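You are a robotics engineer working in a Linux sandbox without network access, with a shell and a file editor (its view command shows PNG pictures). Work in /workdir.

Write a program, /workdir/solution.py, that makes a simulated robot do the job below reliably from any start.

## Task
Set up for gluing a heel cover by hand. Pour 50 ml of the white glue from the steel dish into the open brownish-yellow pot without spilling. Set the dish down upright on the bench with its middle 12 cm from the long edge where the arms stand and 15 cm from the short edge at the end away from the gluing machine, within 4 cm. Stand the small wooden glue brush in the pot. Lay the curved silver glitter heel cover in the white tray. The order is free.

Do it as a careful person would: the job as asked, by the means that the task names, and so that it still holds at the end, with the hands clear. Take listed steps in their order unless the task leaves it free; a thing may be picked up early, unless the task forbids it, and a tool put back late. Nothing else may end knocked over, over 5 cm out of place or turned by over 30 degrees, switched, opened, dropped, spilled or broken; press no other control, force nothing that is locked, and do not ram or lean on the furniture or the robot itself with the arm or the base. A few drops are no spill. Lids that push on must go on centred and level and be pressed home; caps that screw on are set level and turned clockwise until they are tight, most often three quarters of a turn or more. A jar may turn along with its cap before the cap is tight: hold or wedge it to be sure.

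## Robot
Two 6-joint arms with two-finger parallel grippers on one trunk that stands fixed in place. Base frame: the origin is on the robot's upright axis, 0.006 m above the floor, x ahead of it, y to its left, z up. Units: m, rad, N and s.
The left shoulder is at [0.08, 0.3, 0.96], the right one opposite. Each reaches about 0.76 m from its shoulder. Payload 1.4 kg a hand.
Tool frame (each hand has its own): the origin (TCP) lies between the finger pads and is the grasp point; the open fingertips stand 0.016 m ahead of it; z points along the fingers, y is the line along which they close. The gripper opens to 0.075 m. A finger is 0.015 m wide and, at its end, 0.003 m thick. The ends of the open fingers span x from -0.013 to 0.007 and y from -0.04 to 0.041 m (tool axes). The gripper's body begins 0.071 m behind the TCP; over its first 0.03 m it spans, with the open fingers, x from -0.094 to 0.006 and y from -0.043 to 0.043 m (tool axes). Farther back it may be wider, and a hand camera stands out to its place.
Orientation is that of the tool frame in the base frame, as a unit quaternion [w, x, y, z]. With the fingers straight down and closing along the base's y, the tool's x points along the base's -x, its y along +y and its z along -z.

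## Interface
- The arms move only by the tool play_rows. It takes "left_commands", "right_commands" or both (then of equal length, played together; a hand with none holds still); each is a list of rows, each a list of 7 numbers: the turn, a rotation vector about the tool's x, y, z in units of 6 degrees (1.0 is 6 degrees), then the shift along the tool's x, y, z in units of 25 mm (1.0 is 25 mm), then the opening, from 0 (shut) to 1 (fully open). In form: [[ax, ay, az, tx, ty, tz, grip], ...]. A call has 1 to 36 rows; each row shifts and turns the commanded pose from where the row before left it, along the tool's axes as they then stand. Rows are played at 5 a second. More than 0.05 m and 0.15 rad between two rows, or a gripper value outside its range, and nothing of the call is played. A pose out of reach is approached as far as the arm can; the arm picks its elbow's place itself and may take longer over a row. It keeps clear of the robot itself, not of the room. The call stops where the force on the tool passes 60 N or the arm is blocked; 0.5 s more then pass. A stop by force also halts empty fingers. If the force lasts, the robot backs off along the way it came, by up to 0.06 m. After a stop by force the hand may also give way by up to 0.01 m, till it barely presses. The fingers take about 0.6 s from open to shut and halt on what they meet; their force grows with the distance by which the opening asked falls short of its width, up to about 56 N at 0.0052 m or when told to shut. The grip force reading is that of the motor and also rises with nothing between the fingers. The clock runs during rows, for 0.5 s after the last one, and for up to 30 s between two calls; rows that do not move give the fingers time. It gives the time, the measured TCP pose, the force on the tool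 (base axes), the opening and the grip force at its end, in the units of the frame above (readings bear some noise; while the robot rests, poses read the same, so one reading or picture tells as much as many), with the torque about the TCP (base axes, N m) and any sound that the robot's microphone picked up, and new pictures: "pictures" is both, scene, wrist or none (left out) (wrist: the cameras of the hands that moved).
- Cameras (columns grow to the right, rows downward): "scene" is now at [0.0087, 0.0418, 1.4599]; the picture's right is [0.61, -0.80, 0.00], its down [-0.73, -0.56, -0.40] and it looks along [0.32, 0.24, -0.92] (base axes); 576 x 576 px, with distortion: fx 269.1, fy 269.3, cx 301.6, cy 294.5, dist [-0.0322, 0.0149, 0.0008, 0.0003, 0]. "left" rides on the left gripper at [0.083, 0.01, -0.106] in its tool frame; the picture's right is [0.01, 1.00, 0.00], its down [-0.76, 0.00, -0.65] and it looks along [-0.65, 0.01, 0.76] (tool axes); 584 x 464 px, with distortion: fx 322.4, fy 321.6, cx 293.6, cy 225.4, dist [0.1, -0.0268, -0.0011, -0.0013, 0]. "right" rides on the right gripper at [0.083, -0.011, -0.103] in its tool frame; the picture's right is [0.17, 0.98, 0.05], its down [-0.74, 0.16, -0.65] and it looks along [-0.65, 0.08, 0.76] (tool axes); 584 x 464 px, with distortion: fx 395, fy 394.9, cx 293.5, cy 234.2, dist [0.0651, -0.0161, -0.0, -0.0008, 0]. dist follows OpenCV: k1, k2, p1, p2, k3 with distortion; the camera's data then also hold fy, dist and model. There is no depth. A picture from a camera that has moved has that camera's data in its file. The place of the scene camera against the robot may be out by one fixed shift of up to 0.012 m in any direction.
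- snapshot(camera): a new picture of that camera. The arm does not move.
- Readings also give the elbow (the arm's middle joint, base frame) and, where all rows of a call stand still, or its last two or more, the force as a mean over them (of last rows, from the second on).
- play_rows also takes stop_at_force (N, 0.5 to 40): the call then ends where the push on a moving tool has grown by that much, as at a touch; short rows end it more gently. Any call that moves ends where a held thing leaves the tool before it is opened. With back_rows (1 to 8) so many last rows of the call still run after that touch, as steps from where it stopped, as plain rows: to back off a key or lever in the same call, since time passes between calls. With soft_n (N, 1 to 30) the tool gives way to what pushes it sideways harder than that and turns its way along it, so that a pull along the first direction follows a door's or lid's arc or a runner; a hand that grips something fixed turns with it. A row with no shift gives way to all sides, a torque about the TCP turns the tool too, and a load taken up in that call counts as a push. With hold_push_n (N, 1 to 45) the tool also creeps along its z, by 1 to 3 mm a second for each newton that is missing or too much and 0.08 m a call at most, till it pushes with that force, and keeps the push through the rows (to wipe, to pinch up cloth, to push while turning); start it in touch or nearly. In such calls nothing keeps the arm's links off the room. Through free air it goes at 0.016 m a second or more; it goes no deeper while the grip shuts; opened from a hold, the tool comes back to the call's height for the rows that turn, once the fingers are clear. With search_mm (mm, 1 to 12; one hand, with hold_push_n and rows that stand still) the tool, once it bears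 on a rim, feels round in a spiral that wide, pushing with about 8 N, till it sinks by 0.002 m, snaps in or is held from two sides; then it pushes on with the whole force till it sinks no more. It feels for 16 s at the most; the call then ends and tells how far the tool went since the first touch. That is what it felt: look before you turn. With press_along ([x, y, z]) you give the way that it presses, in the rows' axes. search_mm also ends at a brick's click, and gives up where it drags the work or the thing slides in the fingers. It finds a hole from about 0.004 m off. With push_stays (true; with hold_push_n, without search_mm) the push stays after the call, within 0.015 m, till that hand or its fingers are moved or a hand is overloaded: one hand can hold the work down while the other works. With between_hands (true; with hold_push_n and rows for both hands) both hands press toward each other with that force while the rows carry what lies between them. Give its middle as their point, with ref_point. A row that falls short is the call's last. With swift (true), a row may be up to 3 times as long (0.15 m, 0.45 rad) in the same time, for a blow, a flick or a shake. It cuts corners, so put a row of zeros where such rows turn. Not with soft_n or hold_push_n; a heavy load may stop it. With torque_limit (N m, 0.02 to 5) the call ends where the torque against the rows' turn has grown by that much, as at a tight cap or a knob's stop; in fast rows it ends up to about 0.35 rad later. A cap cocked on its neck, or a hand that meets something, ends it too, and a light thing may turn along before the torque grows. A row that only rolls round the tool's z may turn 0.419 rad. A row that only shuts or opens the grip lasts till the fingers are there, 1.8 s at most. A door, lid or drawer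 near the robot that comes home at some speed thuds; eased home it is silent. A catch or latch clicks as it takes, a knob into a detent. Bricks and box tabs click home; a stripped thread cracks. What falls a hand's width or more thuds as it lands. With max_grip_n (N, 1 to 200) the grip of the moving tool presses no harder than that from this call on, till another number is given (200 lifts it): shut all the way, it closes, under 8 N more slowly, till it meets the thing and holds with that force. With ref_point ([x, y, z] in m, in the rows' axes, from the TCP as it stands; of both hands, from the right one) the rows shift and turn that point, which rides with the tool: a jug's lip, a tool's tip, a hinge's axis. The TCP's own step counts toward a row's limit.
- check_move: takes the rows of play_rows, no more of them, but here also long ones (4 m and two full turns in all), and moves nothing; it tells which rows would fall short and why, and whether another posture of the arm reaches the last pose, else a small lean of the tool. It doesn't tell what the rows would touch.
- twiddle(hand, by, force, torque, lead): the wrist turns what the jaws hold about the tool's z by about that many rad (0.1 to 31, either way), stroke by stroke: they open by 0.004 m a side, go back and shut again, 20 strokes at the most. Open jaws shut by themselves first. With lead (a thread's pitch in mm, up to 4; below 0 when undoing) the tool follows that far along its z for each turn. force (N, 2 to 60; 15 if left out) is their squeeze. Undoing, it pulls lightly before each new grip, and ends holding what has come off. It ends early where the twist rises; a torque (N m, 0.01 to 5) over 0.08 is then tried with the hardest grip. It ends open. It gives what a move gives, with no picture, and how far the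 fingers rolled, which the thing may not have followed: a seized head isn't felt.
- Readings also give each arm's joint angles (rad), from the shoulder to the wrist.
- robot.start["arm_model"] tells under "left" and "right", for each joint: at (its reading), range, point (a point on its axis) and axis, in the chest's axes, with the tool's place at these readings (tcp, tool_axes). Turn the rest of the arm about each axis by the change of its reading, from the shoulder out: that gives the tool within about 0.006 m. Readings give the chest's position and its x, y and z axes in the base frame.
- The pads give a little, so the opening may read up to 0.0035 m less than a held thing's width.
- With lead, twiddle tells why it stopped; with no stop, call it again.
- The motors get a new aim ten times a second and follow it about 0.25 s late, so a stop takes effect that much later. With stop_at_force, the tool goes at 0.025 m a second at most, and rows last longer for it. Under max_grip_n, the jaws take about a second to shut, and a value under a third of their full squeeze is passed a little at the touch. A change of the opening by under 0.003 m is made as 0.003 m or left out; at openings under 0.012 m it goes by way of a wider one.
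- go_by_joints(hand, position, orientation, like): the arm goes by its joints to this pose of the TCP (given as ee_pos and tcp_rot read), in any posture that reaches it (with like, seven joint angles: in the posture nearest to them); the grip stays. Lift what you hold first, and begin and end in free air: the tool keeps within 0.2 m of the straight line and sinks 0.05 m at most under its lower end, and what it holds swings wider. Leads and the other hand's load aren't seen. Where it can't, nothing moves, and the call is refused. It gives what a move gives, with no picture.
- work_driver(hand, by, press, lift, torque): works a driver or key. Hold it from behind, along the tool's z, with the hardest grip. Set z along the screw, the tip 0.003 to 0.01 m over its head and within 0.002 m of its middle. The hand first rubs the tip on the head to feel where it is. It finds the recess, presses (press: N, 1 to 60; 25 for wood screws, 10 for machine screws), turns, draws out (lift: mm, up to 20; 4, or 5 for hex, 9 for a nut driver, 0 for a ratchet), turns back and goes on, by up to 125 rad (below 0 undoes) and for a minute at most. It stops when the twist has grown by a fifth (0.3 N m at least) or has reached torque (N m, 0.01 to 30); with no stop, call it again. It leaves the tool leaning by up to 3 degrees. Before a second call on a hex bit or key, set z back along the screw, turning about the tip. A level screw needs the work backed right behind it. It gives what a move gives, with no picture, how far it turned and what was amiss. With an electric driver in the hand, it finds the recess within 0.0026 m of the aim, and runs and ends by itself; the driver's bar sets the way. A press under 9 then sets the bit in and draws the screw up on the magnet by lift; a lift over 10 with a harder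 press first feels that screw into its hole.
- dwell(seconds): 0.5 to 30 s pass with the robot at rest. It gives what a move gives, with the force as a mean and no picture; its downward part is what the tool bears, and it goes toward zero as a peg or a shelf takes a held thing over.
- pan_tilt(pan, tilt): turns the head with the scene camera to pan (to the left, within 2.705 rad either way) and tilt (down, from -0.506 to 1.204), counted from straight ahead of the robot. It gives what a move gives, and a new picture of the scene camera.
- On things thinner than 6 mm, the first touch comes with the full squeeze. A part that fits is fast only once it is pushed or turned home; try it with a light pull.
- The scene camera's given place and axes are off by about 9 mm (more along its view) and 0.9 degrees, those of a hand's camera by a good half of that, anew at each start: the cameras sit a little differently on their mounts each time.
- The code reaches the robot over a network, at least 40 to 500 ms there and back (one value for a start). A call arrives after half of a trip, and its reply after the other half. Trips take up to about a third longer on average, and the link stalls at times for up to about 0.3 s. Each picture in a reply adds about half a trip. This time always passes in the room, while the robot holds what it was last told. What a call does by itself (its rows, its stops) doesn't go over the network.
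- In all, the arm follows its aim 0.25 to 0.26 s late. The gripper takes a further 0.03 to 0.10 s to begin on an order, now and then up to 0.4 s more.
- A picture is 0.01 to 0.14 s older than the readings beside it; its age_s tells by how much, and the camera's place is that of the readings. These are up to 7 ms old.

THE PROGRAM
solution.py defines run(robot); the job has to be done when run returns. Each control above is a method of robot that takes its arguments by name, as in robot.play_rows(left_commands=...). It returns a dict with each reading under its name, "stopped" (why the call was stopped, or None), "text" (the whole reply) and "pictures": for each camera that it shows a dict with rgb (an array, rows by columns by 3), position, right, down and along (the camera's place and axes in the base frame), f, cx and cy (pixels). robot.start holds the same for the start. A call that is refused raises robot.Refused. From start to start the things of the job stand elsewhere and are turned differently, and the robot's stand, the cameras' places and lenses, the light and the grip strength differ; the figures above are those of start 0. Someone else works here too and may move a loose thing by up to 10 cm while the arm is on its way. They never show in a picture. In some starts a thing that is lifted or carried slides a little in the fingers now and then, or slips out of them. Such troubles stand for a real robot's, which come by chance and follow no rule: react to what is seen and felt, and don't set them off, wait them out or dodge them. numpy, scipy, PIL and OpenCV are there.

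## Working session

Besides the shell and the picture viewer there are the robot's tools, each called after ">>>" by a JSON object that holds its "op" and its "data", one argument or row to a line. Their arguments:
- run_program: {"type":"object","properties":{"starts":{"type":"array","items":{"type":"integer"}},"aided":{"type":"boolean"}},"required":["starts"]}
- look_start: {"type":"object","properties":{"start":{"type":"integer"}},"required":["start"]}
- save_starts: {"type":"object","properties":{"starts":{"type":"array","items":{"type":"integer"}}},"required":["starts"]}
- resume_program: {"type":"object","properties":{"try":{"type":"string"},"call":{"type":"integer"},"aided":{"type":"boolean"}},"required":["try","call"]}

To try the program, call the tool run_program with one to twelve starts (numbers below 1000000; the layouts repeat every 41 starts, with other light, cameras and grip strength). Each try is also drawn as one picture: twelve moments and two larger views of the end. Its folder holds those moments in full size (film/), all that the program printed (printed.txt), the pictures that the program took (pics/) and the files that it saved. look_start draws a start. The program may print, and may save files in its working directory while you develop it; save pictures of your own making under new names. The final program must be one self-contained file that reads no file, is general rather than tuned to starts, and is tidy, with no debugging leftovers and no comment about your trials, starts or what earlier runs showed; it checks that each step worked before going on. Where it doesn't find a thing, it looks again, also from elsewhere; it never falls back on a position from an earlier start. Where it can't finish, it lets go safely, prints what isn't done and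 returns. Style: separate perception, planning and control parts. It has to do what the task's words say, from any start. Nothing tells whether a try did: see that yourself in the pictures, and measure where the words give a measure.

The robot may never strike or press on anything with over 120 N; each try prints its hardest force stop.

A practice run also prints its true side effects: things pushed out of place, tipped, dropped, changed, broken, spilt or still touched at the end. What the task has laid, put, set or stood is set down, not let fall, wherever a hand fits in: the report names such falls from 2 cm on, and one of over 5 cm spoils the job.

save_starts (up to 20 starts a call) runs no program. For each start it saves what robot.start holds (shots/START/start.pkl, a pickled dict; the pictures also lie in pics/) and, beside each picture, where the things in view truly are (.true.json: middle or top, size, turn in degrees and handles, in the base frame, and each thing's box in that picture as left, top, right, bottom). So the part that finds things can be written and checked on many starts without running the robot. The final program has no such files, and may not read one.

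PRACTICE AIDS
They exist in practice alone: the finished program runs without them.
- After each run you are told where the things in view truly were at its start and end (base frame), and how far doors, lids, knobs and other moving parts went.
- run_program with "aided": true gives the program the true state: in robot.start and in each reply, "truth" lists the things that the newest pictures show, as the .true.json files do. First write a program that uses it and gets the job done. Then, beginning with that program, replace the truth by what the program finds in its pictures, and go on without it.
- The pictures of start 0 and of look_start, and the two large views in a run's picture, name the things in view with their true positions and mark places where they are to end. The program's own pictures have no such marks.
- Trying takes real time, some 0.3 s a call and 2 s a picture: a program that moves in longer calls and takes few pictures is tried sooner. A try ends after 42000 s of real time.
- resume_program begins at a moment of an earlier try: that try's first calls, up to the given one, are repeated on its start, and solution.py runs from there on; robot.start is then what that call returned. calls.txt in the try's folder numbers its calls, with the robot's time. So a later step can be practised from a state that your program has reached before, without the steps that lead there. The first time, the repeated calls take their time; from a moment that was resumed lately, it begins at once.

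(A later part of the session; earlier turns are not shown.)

>>> {"op": "run_program", "data": {
  "starts": [3,12,25,7],
  "aided": true
}}

```text
start 3: the program ran to its end; ended at 660 s after 380 calls; force stops 0; side effects: glue pot tipped; spilled 12 ml or g; glue pot was pushed out of place; something was spilt; picture: runs/014_start3/film.png
truly, at the start (base frame, m): steel glue dish middle [0.712, -0.189, 0.778], turned -103.0 degrees; yellow glue pot middle [0.613, -0.088, 0.8], turned 50.0 degrees; bench back strip top [0.35, 0.069, 0.757], turned 141.0 degrees; glue brush middle [0.525, -0.189, 0.762], turned 103.0 degrees; long glitter heel cover middle [0.472, -0.041, 0.758], its own corners [[0.503, -0.014, 0.757], [0.471, 0.035, 0.757], [0.427, -0.101, 0.758], [0.481, -0.08, 0.757]], 100% lying open; white work tray middle [0.309, 0.058, 0.772], turned -47.0 degrees; batch card middle [0.372, 0.291, 0.766], turned 150.0 degrees; glued block of batch cards middle [0.373, 0.284, 0.762], turned 143.0 degrees; tally sheet middle [0.448, 0.406, 0.77], its own corners [[0.558, 0.429, 0.77], [0.463, 0.518, 0.77], [0.338, 0.384, 0.77], [0.433, 0.295, 0.77]], 100% lying open; tally book middle [0.459, 0.418, 0.764], turned 137.0 degrees; rubber stamp middle [0.497, 0.177, 0.798], turned 111.0 degrees; yellow pull ring middle [0.36, 0.457, 0.76], turned 149.0 degrees; large shoe heel middle [0.559, 0.235, 0.77], turned 14.0 degrees; glue pot lid middle [0.352, 0.527, 0.762], turned 141.0 degrees; medium shoe heel middle [0.603, 0.477, 0.768], turned 61.0 degrees; small shoe heel middle [0.601, 0.121, 0.767], turned 1.0 degrees
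truly, at the end (base frame, m): steel glue dish middle [0.775, -0.282, 0.778], turned -108.0 degrees; yellow glue pot middle [0.487, -0.011, 0.794], turned 60.0 degrees; bench back strip top [0.35, 0.069, 0.757], turned 141.0 degrees; glue brush middle [0.525, -0.189, 0.762], turned 103.0 degrees; long glitter heel cover middle [0.449, -0.14, 0.756], its own corners [[0.475, -0.108, 0.757], [0.436, -0.066, 0.757], [0.416, -0.206, 0.75], [0.465, -0.177, 0.758]], 100% lying open; white work tray middle [0.309, 0.058, 0.772], turned -47.0 degrees; large shoe heel middle [0.62, 0.061, 0.765], turned 144.0 degrees; medium shoe heel middle [0.679, 0.035, 0.764], turned 163.0 degrees; medium shoe heel middle [0.687, 0.087, 0.768], turned -20.0 degrees; small shoe heel middle [0.601, 0.121, 0.767], turned 1.0 degrees; yellow pull ring middle [0.36, 0.457, 0.76], turned 149.0 degrees; small shoe heel middle [0.756, 0.035, 0.767], turned -91.0 degrees; tally sheet middle [0.448, 0.406, 0.77], its own corners [[0.558, 0.429, 0.77], [0.463, 0.518, 0.77], [0.338, 0.384, 0.77], [0.433, 0.295, 0.77]], 100% lying open; batch card middle [0.372, 0.291, 0.766], turned 150.0 degrees; small shoe heel middle [0.788, -0.038, 0.767], turned -33.0 degrees; glued block of batch cards middle [0.373, 0.284, 0.762], turned 143.0 degrees
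s')
Not done: laying the heel cover in the tray: the cover slides away under the fingers.
hook watch_pot TypeError('<lambda>() takes 2 positional arguments but 3 were given')
[145  234.7] RECOVER Moved('the dish is not where it was')
hook watch_pot TypeError('<lambda>() takes 2 positional arguments but 3 were given')
[174  296.4] RECOVER Trouble('the right arm stopped: stopped in row 8 (right hand): the held thing left the tool; the commanded pose is now the measured one')
hook watch_pot TypeError('<lambda>() takes 2 positional arguments but 3 were given')
[196  347.2] RECOVER Moved('the dish is not where it was')
hook watch_pot TypeError('<lambda>() takes 2 positional arguments but 3 were given')
[208  379.2] RECOVER Moved('the dish is not where it was')
Not done: pouring 50 ml of glue into the pot: the dish is not where it was.
[233  427.9] RECOVER Trouble('the right arm stopped: stopped in row 8 (right hand): the held thing left the tool; the commanded pose is now the measured one')
Done: setting the dish down by the bench's corner.
[291  518.5] RECOVER Trouble('the fingers missed the brush')
[315  554.9] RECOVER Trouble('the fingers missed the brush')
[339  591.8] RECOVER Trouble('the fingers missed the brush')
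[363  628.9] RECOVER Trouble('the fingers missed the brush')
Not done: standing the brush in the pot: the fingers missed the brush.
Traceback (most recent call last):
  File "solution.py", line 2149, in run
    try: job(r); r.tag = 'extra'; extra(G['w'])
                                  ~~~~~^^^^^^^^
  File "solution.py", line 2172, in extra
    def extra(w): dump_pot(w)
                  ~~~~~~~~^^^
  File "solution.py", line 2171, in dump_pot
    arm.follow(g.raised(0.12)); arm.travel(room, m.as_true(t)); w.link.call('dwell', seconds=5); say('dumped', mm(arm.opening)); arm.look()
    ~~~~~~~~~~^^^^^^^^^^^^^^^^
  File "solution.py", line 2098, in g
    try: o = f(*a, **k)
             ~^^^^^^^^^
  File "solution.py", line 1433, in follow
    self.play(aims[1:] + aims[-1:] * round(wait / ROW_TIME))
    ~~~~~~~~~^^^^^^^^^^^^^^^^^^^^^^^^^^^^^^^^^^^^^^^^^^^^^^^
  File "solution.py", line 2098, in g
    try: o = f(*a, **k)
             ~^^^^^^^^^
  File "solution.py", line 1414, in play
    raise Trouble(f"the {self.side} arm stopped: {reply['stopped'] or 'out of reach'}")
<run_path>.Trouble: the right arm stopped: stopped in row 7 (right hand): the held thing left the tool; the commanded pose is now the measured one
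wall 864 clock 659.7 calls 381

start 12: the program ran to its end; ended at 415 s after 236 calls; force stops 0; side effects: glue pot tipped; spilled 55 ml or g; glue pot was pushed out of place; glue pot is still touched; something was spilt; picture: runs/014_start12/film.png
truly, at the start (base frame, m): steel glue dish middle [0.552, -0.228, 0.763], turned -102.0 degrees; yellow glue pot middle [0.494, -0.073, 0.785], turned -50.0 degrees; bench back strip top [0.259, 0.062, 0.743], turned 133.0 degrees; glue brush middle [0.413, -0.17, 0.748], turned -1.0 degrees; long glitter heel cover middle [0.36, -0.059, 0.744], its own corners [[0.393, -0.038, 0.744], [0.369, 0.013, 0.744], [0.309, -0.11, 0.744], [0.364, -0.098, 0.744]], 100% lying open; white work tray middle [0.251, -0.031, 0.758], turned -135.0 degrees; tally sheet middle [0.397, 0.37, 0.757], its own corners [[0.505, 0.377, 0.756], [0.426, 0.474, 0.756], [0.289, 0.363, 0.756], [0.368, 0.265, 0.756]], 100% lying open; tally book middle [0.409, 0.379, 0.75], turned 129.0 degrees; batch card middle [0.309, 0.27, 0.752], turned 142.0 degrees; rubber stamp middle [0.379, 0.182, 0.783], turned 140.0 degrees; glued block of batch cards middle [0.309, 0.264, 0.748], turned 135.0 degrees; large shoe heel middle [0.467, 0.204, 0.756], turned 32.0 degrees; yellow pull ring middle [0.32, 0.429, 0.746], turned 141.0 degrees; large shoe heel middle [0.582, 0.352, 0.769], turned 110.0 degrees; medium shoe heel middle [0.52, 0.463, 0.754], turned 21.0 degrees; glue pot lid middle [0.322, 0.497, 0.748], turned 133.0 degrees
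truly, at the end (base frame, m): steel glue dish middle [0.621, -0.343, 0.763], turned -44.0 degrees; yellow glue pot middle [0.617, 0.096, 1.173], turned -6.0 degrees; bench back strip top [0.259, 0.062, 0.743], turned 133.0 degrees; glue brush middle [0.4, -0.169, 0.748], turned -5.0 degrees; long glitter heel cover middle [0.235, -0.032, 0.752], its own corners [[0.208, -0.033, 0.748], [0.215, -0.089, 0.748], [0.287, -0.004, 0.748], [0.232, -0.005, 0.748]], 95% lying open; white work tray middle [0.251, -0.031, 0.758], turned -135.0 degrees; yellow pull ring middle [0.32, 0.429, 0.746], turned 141.0 degrees; tally sheet middle [0.397, 0.37, 0.757], its own corners [[0.505, 0.377, 0.756], [0.426, 0.474, 0.756], [0.289, 0.363, 0.756], [0.368, 0.265, 0.756]], 100% lying open; glue pot lid middle [0.322, 0.497, 0.748], turned 133.0 degrees; tally book middle [0.409, 0.379, 0.75], turned 129.0 degrees; wooden mallet middle [0.24, 0.547, 0.796], turned -166.0 degrees; batch card middle [0.309, 0.27, 0.752], turned 142.0 degrees; tangle of rubber bands middle [0.194, 0.546, 0.762], turned 148.0 degrees; glued block of batch cards middle [0.309, 0.264, 0.748], turned 135.0 degrees; bundle of maroon heel covers middle [0.338, 0.6, 0.746], turned 138.0 degrees; tangle of rubber bands middle [0.225, 0.596, 0.762], turned 148.0 degrees
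[  7   19.2] scale 0.9903 true 0.9811 head [-13.6  16.1  -4.6] cam [[-2.5, -1.2, -0.7]] goal [ 0.6229 -0.3448  0.7414]
Done: laying the heel cover in the tray.
hook watch_pot TypeError('<lambda>() takes 2 positional arguments but 3 were given')
[ 94  178.8] poured 52.0
Done: pouring 50 ml of glue into the pot.
Done: setting the dish down by the bench's corner.
[129  239.9] RECOVER Moved('the pot is not where it was')
[161  289.7] RECOVER Moved('the pot is not where it was')
[189  332.9] RECOVER Moved('the pot is not where it was')
[216  375.1] RECOVER Trouble('the right arm stopped: stopped in row 6 (right hand): the held thing left the tool; the commanded pose is now the measured one')
Not done: standing the brush in the pot: the right arm stopped: stopped in row 6 (right hand): the held thing left the tool; the commanded pose is now the measured one.
[235  414.3] dumped 5.1
wall 996 clock 414.3 calls 237

start 25: the program ran to its end; ended at 498 s after 279 calls; force stops 0; side effects: glue pot tipped; spilled 39 ml or g; glue pot was pushed out of place; glue pot is still touched; something was spilt; picture: runs/014_start25/film.png
truly, at the start (base frame, m): steel glue dish middle [0.655, -0.166, 0.796], turned 123.0 degrees; yellow glue pot middle [0.55, -0.056, 0.818], turned -154.0 degrees; bench back strip top [0.301, 0.099, 0.775], turned 139.0 degrees; glue brush middle [0.474, -0.161, 0.78], turned -159.0 degrees; long glitter heel cover middle [0.418, -0.015, 0.776], its own corners [[0.45, 0.01, 0.775], [0.42, 0.06, 0.775], [0.371, -0.074, 0.776], [0.426, -0.055, 0.775]], 100% lying open; white work tray middle [0.311, 0.075, 0.79], turned 45.0 degrees; rubber stamp middle [0.438, 0.269, 0.816], turned 134.0 degrees; batch card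 middle [0.331, 0.32, 0.784], turned 148.0 degrees; glued block of batch cards middle [0.332, 0.313, 0.78], turned 141.0 degrees; tally sheet middle [0.411, 0.432, 0.788], its own corners [[0.523, 0.451, 0.788], [0.43, 0.544, 0.788], [0.3, 0.414, 0.788], [0.393, 0.322, 0.783]], 100% lying open; tally book middle [0.423, 0.444, 0.782], turned 135.0 degrees; large shoe heel middle [0.564, 0.259, 0.788], turned 37.0 degrees; yellow pull ring middle [0.326, 0.486, 0.777], turned 147.0 degrees; small shoe heel middle [0.521, 0.133, 0.785], turned -35.0 degrees; medium shoe heel middle [0.636, 0.332, 0.786], turned -37.0 degrees; large shoe heel middle [0.605, 0.433, 0.801], turned 115.0 degrees
truly, at the end (base frame, m): steel glue dish middle [0.728, -0.292, 0.796], turned 156.0 degrees; yellow glue pot middle [0.543, 0.177, 1.227], turned 174.0 degrees; bench back strip top [0.301, 0.099, 0.775], turned 139.0 degrees; glue brush middle [0.622, -0.111, 0.78], turned 100.0 degrees; long glitter heel cover middle [0.315, 0.058, 0.782], its own corners [[0.285, 0.049, 0.78], [0.295, -0.008, 0.779], [0.37, 0.099, 0.78], [0.312, 0.091, 0.779]], 100% lying open; white work tray middle [0.311, 0.075, 0.79], turned 45.0 degrees; tally sheet middle [0.411, 0.432, 0.788], its own corners [[0.523, 0.451, 0.788], [0.43, 0.544, 0.788], [0.3, 0.414, 0.788], [0.393, 0.322, 0.783]], 100% lying open; batch card middle [0.331, 0.32, 0.784], turned 148.0 degrees; glued block of batch cards middle [0.332, 0.313, 0.78], turned 141.0 degrees; yellow pull ring middle [0.326, 0.486, 0.777], turned 147.0 degrees; tally book middle [0.423, 0.444, 0.782], turned 135.0 degrees; rubber stamp middle [0.438, 0.269, 0.816], turned 134.0 degrees; glue pot lid middle [0.32, 0.556, 0.779], turned 139.0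 degrees; wooden mallet middle [0.231, 0.6, 0.829], turned -160.0 degrees; medium shoe heel middle [0.569, 0.497, 0.786], turned 59.0 degrees; large shoe heel middle [0.605, 0.433, 0.801], turned 115.0 degrees
[  7   18.2] scale 1.0267 true 1.0205 head [  1. -17.  -2.] cam [[-0.8, -2.4, 6.1]] goal [ 0.7227 -0.2936  0.7658]
Done: laying the heel cover in the tray.
[ 65  108.5] RECOVER Moved('the pot is not where it was')
hook watch_pot TypeError('<lambda>() takes 2 positional arguments but 3 were given')
[103  189.5] RECOVER Moved('the pot is not where it was')
hook watch_pot TypeError('<lambda>() takes 2 positional arguments but 3 were given')
[129  242.2] RECOVER Moved('the dish is not where it was')
hook watch_pot TypeError('<lambda>() takes 2 positional arguments but 3 were given')
[143  280.2] RECOVER Moved('the dish is not where it was')
Not done: pouring 50 ml of glue into the pot: the dish is not where it was.
Done: setting the dish down by the bench's corner.
[167  325.2] RECOVER Moved('the pot is not where it was')
[195  365.5] RECOVER Moved('the pot is not where it was')
[226  409.4] RECOVER Moved('the pot is not where it was')
hook watch_pot TypeError('<lambda>() takes 2 positional arguments but 5 were given')
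[261  458.7] RECOVER Trouble('the right arm stopped: stopped in row 8 (right hand): the held thing left the tool; the commanded pose is now the measured one')
Not done: standing the brush in the pot: the right arm stopped: stopped in row 8 (right hand): the held thing left the tool; the commanded pose is now the measured one.
[278  498.1] dumped 6.5
wall 930 clock 498.1 calls 280

start 7: the program ran to its end; ended at 452 s after 259 calls; force stops 0; side effects: glue pot tipped; spilled 54 ml or g; glue pot was pushed out of place; glue pot is still touched; something was spilt; picture: runs/014_start7/film.png
truly, at the start (base frame, m): steel glue dish middle [0.612, -0.222, 0.795], turned -31.0 degrees; yellow glue pot middle [0.565, -0.107, 0.818], turned 131.0 degrees; bench back strip top [0.321, 0.062, 0.774], turned 131.0 degrees; glue brush middle [0.462, -0.156, 0.779], turned 18.0 degrees; long glitter heel cover middle [0.422, -0.068, 0.775], its own corners [[0.457, -0.047, 0.775], [0.434, 0.006, 0.775], [0.367, -0.121, 0.775], [0.425, -0.109, 0.775]], 100% lying open; white work tray middle [0.236, 0.118, 0.79], turned -79.0 degrees; batch card middle [0.38, 0.277, 0.784], turned 140.0 degrees; glued block of batch cards middle [0.38, 0.271, 0.78], turned 133.0 degrees; tally sheet middle [0.476, 0.379, 0.788], its own corners [[0.589, 0.383, 0.788], [0.51, 0.487, 0.788], [0.362, 0.375, 0.788], [0.442, 0.271, 0.788]], 100% lying open; tally book middle [0.489, 0.389, 0.782], turned 127.0 degrees; rubber stamp middle [0.475, 0.177, 0.816], turned 127.0 degrees; yellow pull ring middle [0.397, 0.444, 0.777], turned 139.0 degrees; large shoe heel middle [0.575, 0.204, 0.787], turned 53.0 degrees; glue pot lid middle [0.401, 0.515, 0.779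], turned 131.0 degrees; large shoe heel middle [0.669, 0.354, 0.801], turned 108.0 degrees; small shoe heel middle [0.56, 0.058, 0.784], turned -23.0 degrees
truly, at the end (base frame, m): steel glue dish middle [0.696, -0.393, 0.795], turned -72.0 degrees; yellow glue pot middle [0.731, -0.158, 1.217], turned -57.0 degrees; bench back strip top [0.321, 0.062, 0.774], turned 131.0 degrees; glue brush middle [0.567, -0.22, 0.779], turned 172.0 degrees; long glitter heel cover middle [0.223, 0.107, 0.783], its own corners [[0.201, 0.08, 0.781], [0.252, 0.051, 0.779], [0.249, 0.168, 0.78], [0.202, 0.133, 0.779]], 100% lying open; white work tray middle [0.236, 0.118, 0.79], turned -79.0 degrees; yellow pull ring middle [0.397, 0.444, 0.777], turned 139.0 degrees; wooden mallet middle [0.318, 0.57, 0.829], turned -168.0 degrees; batch card middle [0.38, 0.277, 0.784], turned 140.0 degrees; tally sheet middle [0.476, 0.379, 0.788], its own corners [[0.589, 0.383, 0.788], [0.51, 0.487, 0.788], [0.362, 0.375, 0.788], [0.442, 0.271, 0.788]], 100% lying open; glue pot lid middle [0.401, 0.515, 0.779], turned 131.0 degrees; glued block of batch cards middle [0.38, 0.271, 0.78], turned 133.0 degrees; tally book middle [0.489, 0.389, 0.782], turned 127.0 degrees; tangle of rubber bands middle [0.269, 0.57, 0.794], turned 146.0 degrees; tangle of rubber bands middle [0.303, 0.621, 0.794], turned 146.0 degrees; bundle of maroon heel covers middle [0.422, 0.622, 0.778], turned 136.0 degrees
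[  7   21.8] scale 1.0348 true 1.0273 head [-2.4 13.9 -3.8] cam [] goal [ 0.704  -0.3947  0.7743]
Done: laying the heel cover in the tray.
hook watch_pot TypeError('<lambda>() takes 2 positional arguments but 3 were given')
[100  179.2] poured 54.4
Done: pouring 50 ml of glue into the pot.
Done: setting the dish down by the bench's corner.
[133  238.0] RECOVER Moved('the pot is not where it was')
[160  279.9] RECOVER Moved('the pot is not where it was')
[191  328.3] RECOVER Moved('the pot is not where it was')
hook watch_pot TypeError('<lambda>() takes 2 positional arguments but 5 were given')
Done: standing the brush in the pot.
[258  451.9] dumped 6.4
wall 1084 clock 451.9 calls 260
```

```bash
cd /workdir && ls && ls runs | tail -20 && wc -l src/*.py dev/*.py && cat dev/build.sh
```

```text
__pycache__
dev
pics
runs
shots
solution.py
src
start0
tmp
005_start0
005_start21
005_start9
006_start28
007_start1
007_start26
008_start2
008_start5
009_start0
009_start22
009_start6
010_start22
011_start22
012_start22
013_start0
013_start6
014_start12
014_start25
014_start3
014_start7
   137 src/00_head.py
   141 src/10_view.py
   246 src/20_vessel.py
   215 src/30_flat.py
   129 src/40_kin.py
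   150 src/50_room.py
   307 src/60_plans.py
   171 src/70_arm.py
   186 src/80_scene.py
   381 src/90_job.py
    26 dev/ba.py
   115 dev/base.py
    21 dev/dump.py
    60 dev/e1.py
    64 dev/e2.py
    49 dev/e3.py
    80 dev/e4.py
    62 dev/e5.py
    13 dev/e6.py
     5 dev/ed.py
    53 dev/geo.py
    54 dev/geo2.py
    39 dev/lib.py
    14 dev/mont.py
    21 dev/shim.py
    10 dev/show.py
    11 dev/t_fric.py
    19 dev/t_hand.py
    11 dev/t_kin.py
    24 dev/t_park.py
    48 dev/t_plan.py
    12 dev/t_rect.py
    11 dev/t_s.py
    20 dev/t_scene.py
    10 dev/t_tips.py
    16 dev/t_ves.py
    22 dev/t_x.py
    12 dev/t_y.py
    37 dev/tips.py
    67 dev/trace.py
    11 dev/zoom.py
  3080 total
#!/bin/bash
cd /workdir; cat src/[0-9]*.py > solution.py
for f in "$@"; do cat dev/$f >> solution.py; done
python -m py_compile solution.py && wc -l solution.py
```

```bash
cd /workdir && cat src/00_head.py src/10_view.py src/20_vessel.py
```

```text
"""Sets up a bench for gluing a heel cover.

The right hand lays the cover in the tray, pours 50 ml of glue from the dish
into the pot, sets the dish down by the bench's corner and stands the brush in
the pot.  The head camera finds things roughly, the hand cameras measure them.

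Parts: geometry, perception, planning, control, and the job that joins them.
"""
import copy
import itertools
import math
from collections import namedtuple
from contextlib import suppress
from math import radians

import cv2
import numpy as np
from scipy.optimize import brentq, least_squares, minimize
from scipy.spatial.transform import Rotation

# What the task asks for (ml, m).
POUR_ML = 50.0
POUR_SHORT = 4.0        # more is poured if it falls shorter
GOAL_FROM_FRONT = 0.12
GOAL_FROM_END = 0.15

# Nominal shapes (m); their common scale is measured.
Shape = namedtuple("Shape", "name top foot height wall depth")
DISH = Shape("dish", top=0.0505, foot=0.0380, height=0.041, wall=0.0010, depth=0.0385)
POT = Shape("pot", top=0.0360, foot=0.0330, height=0.085, wall=0.0020, depth=0.082)
TRAY_SIZE = np.array([0.170, 0.100, 0.030])
BRUSH_LENGTH = 0.115
BRUSH_RADIUS = 0.005
BENCH_HEIGHT = 0.75     # a first guess only
STRIP_WIDTH = 0.267     # bare wood between the bench's front edge and the mat

FULL_OPENING = 0.075


class Trouble(Exception):
    """A step could not be done as planned."""


class Moved(Trouble):
    """A thing is no longer where the plan has it."""


# =============================================================================
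# Geometry
# =============================================================================
UP = np.array([0.0, 0.0, 1.0])
FLAT = np.array([1.0, 1.0, 0.0])
FINGERS_DOWN = np.diag([-1.0, 1.0, -1.0])


def unit(v):
    return np.asarray(v, float) / np.linalg.norm(v, axis=-1, keepdims=True)


def turn(vector):
    """Rotation matrix of a rotation vector."""
    return cv2.Rodrigues(np.asarray(vector, float))[0]


def turn_vector(matrix):
    return Rotation.from_matrix(matrix).as_rotvec()


def turn_x(angle):
    return turn([angle, 0, 0])


def turn_y(angle):
    return turn([0, angle, 0])


def turn_z(angle):
    return turn([0, 0, angle])


def angle_between(a, b):
    return math.atan2(np.linalg.norm(np.cross(a, b)), np.dot(a, b))


def turn_onto(a, b):
    """The least rotation that takes direction a to direction b."""
    axis = np.cross(a, b)
    return turn(axis / max(np.linalg.norm(axis), 1e-12) * angle_between(a, b))


def heading(angle):
    return np.array([math.cos(angle), math.sin(angle), 0.0])


def bearing(v):
    return math.atan2(v[1], v[0])


def apart(a, b):
    """Horizontal distance."""
    return math.hypot(a[0] - b[0], a[1] - b[1])


class Pose(namedtuple("Pose", "p R")):
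    """A place and a set of axes."""

    def __matmul__(self, other):
        return Pose(self.p + self.R @ other.p, self.R @ other.R)

    def inverse(self):
        return Pose(-self.R.T @ self.p, self.R.T)

    def to_world(self, points):
        return np.asarray(points, float) @ self.R.T + self.p

    def to_local(self, points):
        return (np.asarray(points, float) - self.p) @ self.R

    def shifted(self, by):
        return Pose(self.p + by, self.R)

    def raised(self, by):
        return Pose(self.p + UP * by, self.R)

    def turned(self, rotation, about):
        return Pose(about + rotation @ (self.p - about), rotation @ self.R)

    def toward(self, other, share):
        return Pose(self.p + (other.p - self.p) * share,
                    self.R @ turn(turn_vector(self.R.T @ other.R) * share))

    def gap(self, other):
        """Distance and angle to another pose."""
        cosine = (np.trace(self.R.T @ other.R) - 1) / 2
        return np.linalg.norm(other.p - self.p), math.acos(min(1.0, max(-1.0, cosine)))


# =============================================================================
# Perception
# =============================================================================
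def sample(image, pixels):
    pixels = np.asarray(pixels, np.float32)
    flat = pixels.reshape(-1, pixels.shape[-2], 2)
    values = cv2.remap(image, flat[..., 0], flat[..., 1], cv2.INTER_LINEAR,
                       borderMode=cv2.BORDER_REPLICATE)
    return values.reshape(pixels.shape[:-1] + image.shape[2:])


def blur(image, sigma):
    return cv2.GaussianBlur(np.asarray(image, np.float32), (0, 0), sigma)


def disc(radius):
    size = 2 * int(round(radius)) + 1
    return cv2.getStructuringElement(cv2.MORPH_ELLIPSE, (size, size))


def morph(mask, operation, radius):
    return cv2.morphologyEx(mask.astype(np.uint8), operation, disc(radius)) > 0


def blobs(mask, least):
    """The connected parts of a mask with at least so many cells, largest first."""
    count, labels, stats, _ = cv2.connectedComponentsWithStats(mask.astype(np.uint8))
    order = sorted(range(1, count), key=lambda i: -stats[i, cv2.CC_STAT_AREA])
    return [labels == i for i in order if stats[i, cv2.CC_STAT_AREA] >= least]


def tones(rgb):
    """Lightness, redness and blueness as logarithms, so a colour cast is an offset."""
    log = np.log(np.asarray(rgb, np.float32) + 6)
    return np.stack([log[..., 1], log[..., 0] - log[..., 1], log[..., 2] - log[..., 1]], -1)


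class View:
    """A picture with its camera's pose and lens."""

    def __init__(self, picture):
        self.rgb = np.ascontiguousarray(picture["rgb"], np.uint8)
        left, _, right = np.linalg.svd(np.array([picture[k] for k in ("right", "down", "along")]).T)
        self.pose = Pose(np.array(picture["position"], float), left @ right)
        self.lens = np.array([[picture["f"], 0, picture["cx"]],
                              [0, picture.get("fy", picture["f"]), picture["cy"]], [0, 0, 1.0]])
        self.dist = np.array(picture.get("dist", np.zeros(5)), float)
        self.hidden = np.zeros(self.rgb.shape[:2], np.uint8)    # where the robot is in the way

    def project(self, points):
        local = self.pose.to_local(points)
        depth = np.maximum(local[..., 2], 1e-3)
        x, y = local[..., 0] / depth, local[..., 1] / depth
        k1, k2, p1, p2, k3 = self.dist
        square = x * x + y * y
        r2 = np.minimum(square, 3.5)
        gain = 1 + r2 * (k1 + r2 * (k2 + r2 * k3))
        near = square < 3.5
        u = x * gain + near * (2 * p1 * x * y + p2 * (r2 + 2 * x * x))
        v = y * gain + near * (p1 * (r2 + 2 * y * y) + 2 * p2 * x * y)
        pixels = np.stack([u, v], -1) * np.diag(self.lens)[:2] + self.lens[:2, 2]
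        return np.clip(pixels, -5000, 5000)

    def rays(self, pixels):
        flat = cv2.undistortPoints(np.asarray(pixels, float).reshape(-1, 1, 2), self.lens, self.dist)
        return unit(np.c_[flat[:, 0], np.ones(len(flat))] @ self.pose.R.T)

    def shows(self, pixels):
        """Whether pixels lie in the picture and not behind the robot."""
        size = np.array(self.rgb.shape[1::-1])
        inside = ((pixels > 2) & (pixels < size - 3)).all(-1)
        return inside & (sample(self.hidden, pixels) == 0)

    def hide(self, points):
        """Mark the outline of a convex body as being in the way."""
        hull = cv2.convexHull(self.project(points).astype(np.int32))
        cv2.fillConvexPoly(self.hidden, hull, 255)

    def hide_balls(self, balls):
        corners = unit(np.array([c for c in itertools.product((-1, 0, 1), repeat=3) if any(c)]))
        for ball in balls:
            if self.pose.to_local(ball[:3])[2] > ball[3]:
                self.hide(ball[:3] + corners * ball[3])

    def at_height(self, point, z):
        """Where the line of sight through a point meets the height z."""
        ray = point - self.pose.p
        return self.pose.p + ray * (z - self.pose.p[2]) / ray[2]


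# ---- the fingertips ---------------------------------------------------------
TIP_AHEAD = 0.016
TIP_CORNER = np.array([0.004, 0.0018, TIP_AHEAD])   # in tool axes, beyond half the opening
FINGER_EDGE = np.array([(-2.4, 16), (-2.6, 6), (-1.2, 0), (1.2, 0), (4.4, 6), (7.6, 12),
                        (10.2, 16), (16, 24), (-2.4, 24)]) * 1e-3


def find_fingertip(view, tool, opening, side):
    """The pixel at which one finger ends, or None."""
    cell = 0.00025
    corner = TIP_CORNER * [1, side, 1] + [0, side * opening / 2, 0]
    across, back = np.meshgrid(np.arange(-120, 120) * cell, np.arange(-90, 150) * cell)
    grid = corner + across[..., None] * [0, side, 0] + back[..., None] * unit([-0.82, 0, -0.57])
    pixels = view.project(tool.to_world(grid))
    light = np.log(blur(sample(view.rgb, pixels).max(2), 1.2) + 8)
    slope = [cv2.Sobel(light, -1, 1, 0), cv2.Sobel(light, -1, 0, 1)]
    slope = [s / (np.hypot(*slope) + 0.25) for s in slope]
    finger = np.ones((70, 100), np.float32)
    cv2.fillPoly(finger, [np.round(FINGER_EDGE / cell + [50, 10]).astype(np.int32)], 0.0)
    edge = [cv2.Sobel(blur(finger, 1.2), -1, 1, 0), cv2.Sobel(blur(finger, 1.2), -1, 0, 1)]
    match = sum(cv2.matchTemplate(s, e, cv2.TM_CCORR) for s, e in zip(slope, edge))
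    row, column = np.add(np.unravel_index(match.argmax(), match.shape), (10, 50))
    # From inside the finger, follow the dark run outward until it ends.
    row, column = row + 40, column + 5
    dark = np.median(light[row - 4:row + 12, column - 4:column + 4])
    bright = np.percentile(light[max(row - 65, 0):row - 42, column - 20:column + 10], 30)
    if bright - dark < 0.25:
        return None
    body = morph(light < math.log((math.exp(dark) + math.exp(bright)) / 2), cv2.MORPH_OPEN, 3)
    body[row + 12:], body[:, :column - 30], body[:, column + 35:] = False, False, False
    part = next((b for b in blobs(body, 200) if b[row:row + 12, column].any()), None)
    if part is None:
        return None
    rows, columns = np.nonzero(part)
    end = rows < rows.min() + 4
    if np.ptp(columns[rows < rows.min() + 12]) > 30 or abs(rows.min() + 40 - row) > 28:
        return None
    return pixels[rows.min(), int(round(columns[end].mean()))]


def camera_offset(view, tool, opening):
    """How far a hand camera sits from its given place (tool axes), or None."""
    tips = [find_fingertip(view, tool, opening, side) for side in (-1, 1)]
    if any(tip is None for tip in tips):
        return None
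    corners = np.array([TIP_CORNER * [1, s, 1] + [0, s * opening / 2, 0] for s in (-1, 1)])
    fit = least_squares(lambda d: (view.project(tool.to_world(corners - d)) - tips).ravel(),
                        np.zeros(3), x_scale=0.001)
    return fit.x if abs(fit.fun).max() < 2.5 and np.linalg.norm(fit.x) < 0.018 else None


# ---- the dish and the pot ---------------------------------------------------
RIM, SIDE, GLUE = range(3)      # kinds of edge


class Vessel:
    """An open, tapered, round vessel: the middle of its rim, its axis and its glue level."""

    def __init__(self, shape, scale, centre, axis=UP, level=None):
        self.shape, self.scale = shape, scale
        self.centre, self.axis = np.array(centre, float), unit(axis)
        self.level = level          # the glue's depth under the rim, at scale 1

    @property
    def p(self):
        return self.centre

    @property
    def foot(self):
        return self.centre - self.axis * self.height

    @property
    def radius(self):
        return self.shape.top * self.scale

    @property
    def height(self):
        return self.shape.height * self.scale

    @property
    def flare(self):
        return (self.shape.top - self.shape.foot) / self.shape.height

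    @property
    def frame(self):
        return Pose(self.centre, turn_onto(UP, self.axis))

    def but(self, **changes):
        other = copy.copy(self)
        other.__dict__.update(changes)
        return other

    def shifted(self, by):
        return self.but(centre=self.centre + by)

    def carried(self, pose):
        return self.but(centre=pose.to_world(self.centre), axis=pose.R @ self.axis)

    def rescaled(self, scale, eye):
        """The vessel of another size that looks the same from the eye."""
        return self.but(scale=scale, centre=eye + (self.centre - eye) * scale / self.scale)

    def wall(self, angle, depth, inset=0.0):
        """Points on the wall, by their angle round the axis and depth under the rim."""
        angle, depth = np.broadcast_arrays(angle, depth)
        radius = self.shape.top - inset - self.flare * depth
        local = np.stack([radius * np.cos(angle), radius * np.sin(angle), -depth], -1)
        return self.frame.to_world(local * self.scale)

    def hull(self, margin=0.0, count=16):
        angle = np.linspace(0, 2 * np.pi, count, endpoint=False)
        depth = np.array([-margin, self.shape.height / 2, self.shape.height + margin])
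        return self.wall(angle[:, None], depth, -margin).reshape(-1, 3)

    def _under(self, surface):
        """ml under a surface, given as its height over the rim along one diameter."""
        inner = self.shape.top - self.shape.wall
        x, y = np.meshgrid(*[np.linspace(-inner, inner, 121)] * 2)
        floor = np.maximum(-self.shape.depth, (np.hypot(x, y) - inner) / self.flare)
        return np.maximum(surface(x / inner) - floor, 0).mean() * (2 * inner * 121 / 120) ** 2 \
            * self.scale ** 3 * 1e6

    def content(self):
        """ml of glue in it."""
        return self._under(lambda x: -self.level)

    def capacity(self, tilt, head=0.0):
        """ml that stay in it at a tilt, if the glue stands `head` over the lip."""
        inner = self.shape.top - self.shape.wall
        return self._under(lambda x: (x - 1) * inner * math.tan(tilt) + head / math.cos(tilt))

    def edges(self, eye):
        """The edges seen from the eye: rows of kind, angle, depth and the way that the edge runs."""
        eye = self.frame.to_local(eye) / self.scale
        top, height = self.shape.top, self.shape.height
        angle = np.linspace(0, 2 * np.pi, 120, endpoint=False)
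        out = np.c_[np.cos(angle), np.sin(angle)]
        facing = out @ eye[:2] - top - self.flare * eye[2]      # > 0 where the outside shows
        rows = [(RIM, a, 0, 0.01, 0) for a in (angle[facing < 0] if self.shape is POT else angle)]
        if self.shape is POT and facing.max() > 0:
            rows += [(SIDE, a, height, 0.01, 0) for a in angle[facing > 0]]
            spread = math.acos((top + self.flare * eye[2]) / np.linalg.norm(eye[:2]))
            rows += [(SIDE, bearing(eye) + s * spread, d, 0, -s * 0.0004)
                     for s in (-1, 1) for d in np.linspace(0.05, 0.95, 18) * height]
        if self.level is not None and eye[2] > 0:
            shore = out * (top - self.shape.wall - self.flare * self.level)
            through = shore + (eye[:2] - shore) * self.level / (eye[2] + self.level)
            clear = np.linalg.norm(through, axis=1) < top - 0.004
            rows += [(GLUE, a, 0, 0.01, 0) for a in angle[clear]]
        return np.array(rows)

    def trace(self, view, edges, up=None):
        """Pixels and outward normals of edges; the glue lies square to `up`, else to the axis."""
        kind, angle, depth, by_angle, by_depth = edges.T
        angle, depth = np.r_[angle, angle + by_angle], np.r_[depth, depth + by_depth]
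        glue = np.tile(kind == GLUE, 2)
        if glue.any():
            normal = UP if up is None else up @ self.frame.R
            lean = (normal[0] * np.cos(angle) + normal[1] * np.sin(angle)) / normal[2]
            shore = (self.level + lean * (self.shape.top - self.shape.wall)) / (1 + lean * self.flare)
            depth = np.where(glue, shore, depth)
        here, ahead = np.split(view.project(self.wall(angle, depth, glue * self.shape.wall)), 2)
        along = unit(ahead - here)
        return here, np.c_[-along[:, 1], along[:, 0]]


class VesselFinder:
    """Fits a vessel's outline to the edges in a view."""

    def __init__(self, view):
        self.view = view
        self.tone = tones(blur(view.rgb, 0.6))
        self.colour = blur(view.rgb, 0.6) / 255

    def contrast(self, vessel, kind, pixels, normals, step):
        """How much the picture looks like each edge there, from 0 to 1."""
        inner = sample(self.colour, pixels - normals * step)
        outer = sample(self.colour, pixels + normals * step)
        change = inner - outer
        if vessel.shape is POT:
            rim = (change[..., 0] * 0.7 - change[..., 2]) * 2.5
        else:
            rim = np.linalg.norm(change, axis=-1) * 0.5 + abs(change[..., 0] - change[..., 2])
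        value = np.maximum(np.where(kind == GLUE, change.mean(-1), rim), 0)
        return value / (value + 0.05) * self.view.shows(pixels)

    def search(self, guess, reach, up, sizes=7):
        """Slide and size the outline in the picture to where it fits best."""
        view, eye = self.view, self.view.pose.p
        distance = np.linalg.norm(guess.centre - eye)
        edges = guess.edges(eye)[::3]
        pixels, normals = guess.trace(view, edges, up)
        middle = view.project(guess.centre)
        span = reach / distance * view.lens[0, 0]
        step = max(1.5, span / 22)
        shifts = np.array(list(itertools.product(np.arange(-span, span + step, step), repeat=2)))
        best = (-1, None, None)
        for size in (np.arange(sizes) - sizes // 2) / 3 * min(0.09, reach / distance) + 1:
            moved = middle + (pixels - middle) * size + shifts[:, None]
            score = self.contrast(guess, edges[:, 0], moved, normals, step + 0.5).mean(1)
            score *= 0.5 + self.filled(guess, middle, size, shifts)
            if score.max() > best[0]:
                best = (score.max(), shifts[score.argmax()], size)
        return guess.but(centre=eye + view.rays(middle + best[1])[0] * distance / best[2])

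    def filled(self, guess, middle, size, shifts):
        """The share of the outline's inside that has the vessel's colour."""
        inside = guess.wall(np.linspace(0, 2 * np.pi, 12, endpoint=False), 0.0, guess.shape.top * 0.45)
        pixels = middle + (self.view.project(inside) - middle) * size + shifts[:, None]
        tone = sample(self.tone, pixels) - np.median(self.tone[self.view.hidden == 0], axis=0)
        if guess.shape is POT:
            return (tone[..., 2] < -0.4).mean(1)
        return ((tone[..., 0] > -0.1) & (tone[..., 2] > -0.15)).mean(1)

    def displacement(self, vessel):
        """How far across the line of sight a vessel is from its known place."""
        eye = self.view.pose.p
        best = self.search(vessel.but(level=None), 0.025, None, sizes=1)
        return angle_between(best.centre - eye, vessel.centre - eye) * np.linalg.norm(vessel.centre - eye)

    def find(self, guess, reach=0.03, up=None, lean=radians(6)):
        """The vessel near a guess, or None.  Its axis may differ by about `lean`."""
        if not self.view.shows(self.view.project(guess.hull())).any():
            return None
        vessel = self.search(guess, reach, up)
        if reach > 0.012:
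            vessel = self.search(vessel, 0.008, up)
        size = vessel.radius / np.linalg.norm(vessel.centre - self.view.pose.p) * self.view.lens[0, 0]
        for width in np.minimum((6, 5, 4, 3, 2, 2), max(size * 0.1, 2)):
            edges = vessel.edges(self.view.pose.p)
            pixels, normals = vessel.trace(self.view, edges, up)
            shown = self.view.shows(pixels)
            offsets = np.arange(-width, width + 0.01, 0.125)
            strength = self.contrast(vessel, edges[:, 0], pixels + offsets[:, None, None] * normals,
                                     normals, 1.2)
            peak = (strength * (1 - 0.15 * (offsets[:, None] / 6) ** 2)).argmax(0)
            good = shown & (strength.max(0) > 0.2) & (abs(offsets[peak]) < width - 0.2)
            if good.sum() < 30:
                return None
            seen = pixels + offsets[peak, None] * normals
            vessel, miss = self.settle(vessel, guess, lean, up, edges[good], seen[good], normals[good])
        vessel.support = (miss < 1.0).sum() / max(shown.sum(), 0.6 * len(edges))
        vessel.shore = (miss < 1.0)[edges[good, 0] == GLUE].sum() / 120
        return vessel if vessel.support > 0.5 else None

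    def settle(self, vessel, guess, lean, up, edges, seen, normals):
        """The least-squares fit of a vessel to edge pixels, and how far it misses each."""
        axes = vessel.frame.R[:, :2]

        def changed(x):
            level = None if vessel.level is None else vessel.level + x[5] * 1e-3
            return vessel.but(centre=vessel.centre + x[:3] * 1e-3,
                              axis=unit(vessel.axis + axes @ x[3:5] * 0.01), level=level)

        def misses(x):
            return ((changed(x).trace(self.view, edges, up)[0] - seen) * normals).sum(1)

        def residuals(x):
            miss = misses(x)
            return np.r_[miss / (1 + (miss / 0.7) ** 2) ** 0.375,
                         (changed(x).axis - guess.axis) / lean, x[5] * 0.02]

        x = least_squares(residuals, np.zeros(6), method="lm", max_nfev=100, xtol=1e-3).x
        return changed(x), abs(misses(x))

    def opening(self, vessel):
        """The tones seen through a vessel's opening, on a grid over its rim."""
        x, y = np.meshgrid(*[np.linspace(-1, 1, 48)] * 2)
        points = vessel.frame.to_world(np.stack([x, y, 0 * x], -1) * vessel.radius)
        return blur(sample(self.tone, self.view.project(points)), 1.0), np.hypot(x, y) < 0.88

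    def find_level(self, vessel, up=None):
        """The depth at which the glue's edge shows best on the wall."""
        levels = np.arange(0.3, 1.0, 0.01) * vessel.shape.depth
        scores = []
        for level in levels:
            trial = vessel.but(level=level)
            edges = trial.edges(self.view.pose.p)
            edges = edges[edges[:, 0] == GLUE]
            if len(edges) < 8:
                scores.append(0)
                continue
            pixels, normals = trial.trace(self.view, edges, up)
            scores.append(self.contrast(trial, edges[:, 0], pixels, normals, 1.5).sum() / (len(edges) + 20))
        return levels[np.argmax(scores)]

    def find_filled(self, guess, reach=0.03, up=None, lean=radians(6)):
        """As `find`, for a vessel whose glue level is not known."""
        found = []
        for level in {guess.level, None}:
            vessel = self.find(guess.but(level=level), reach, up, lean)
            if vessel is not None:
                found.append(self.find(vessel.but(level=self.find_level(vessel, up)), 0.003, up, lean))
        found = [v for v in found if v is not None and v.shore > 0.12]
        return max(found, key=lambda v: v.support, default=None)
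```

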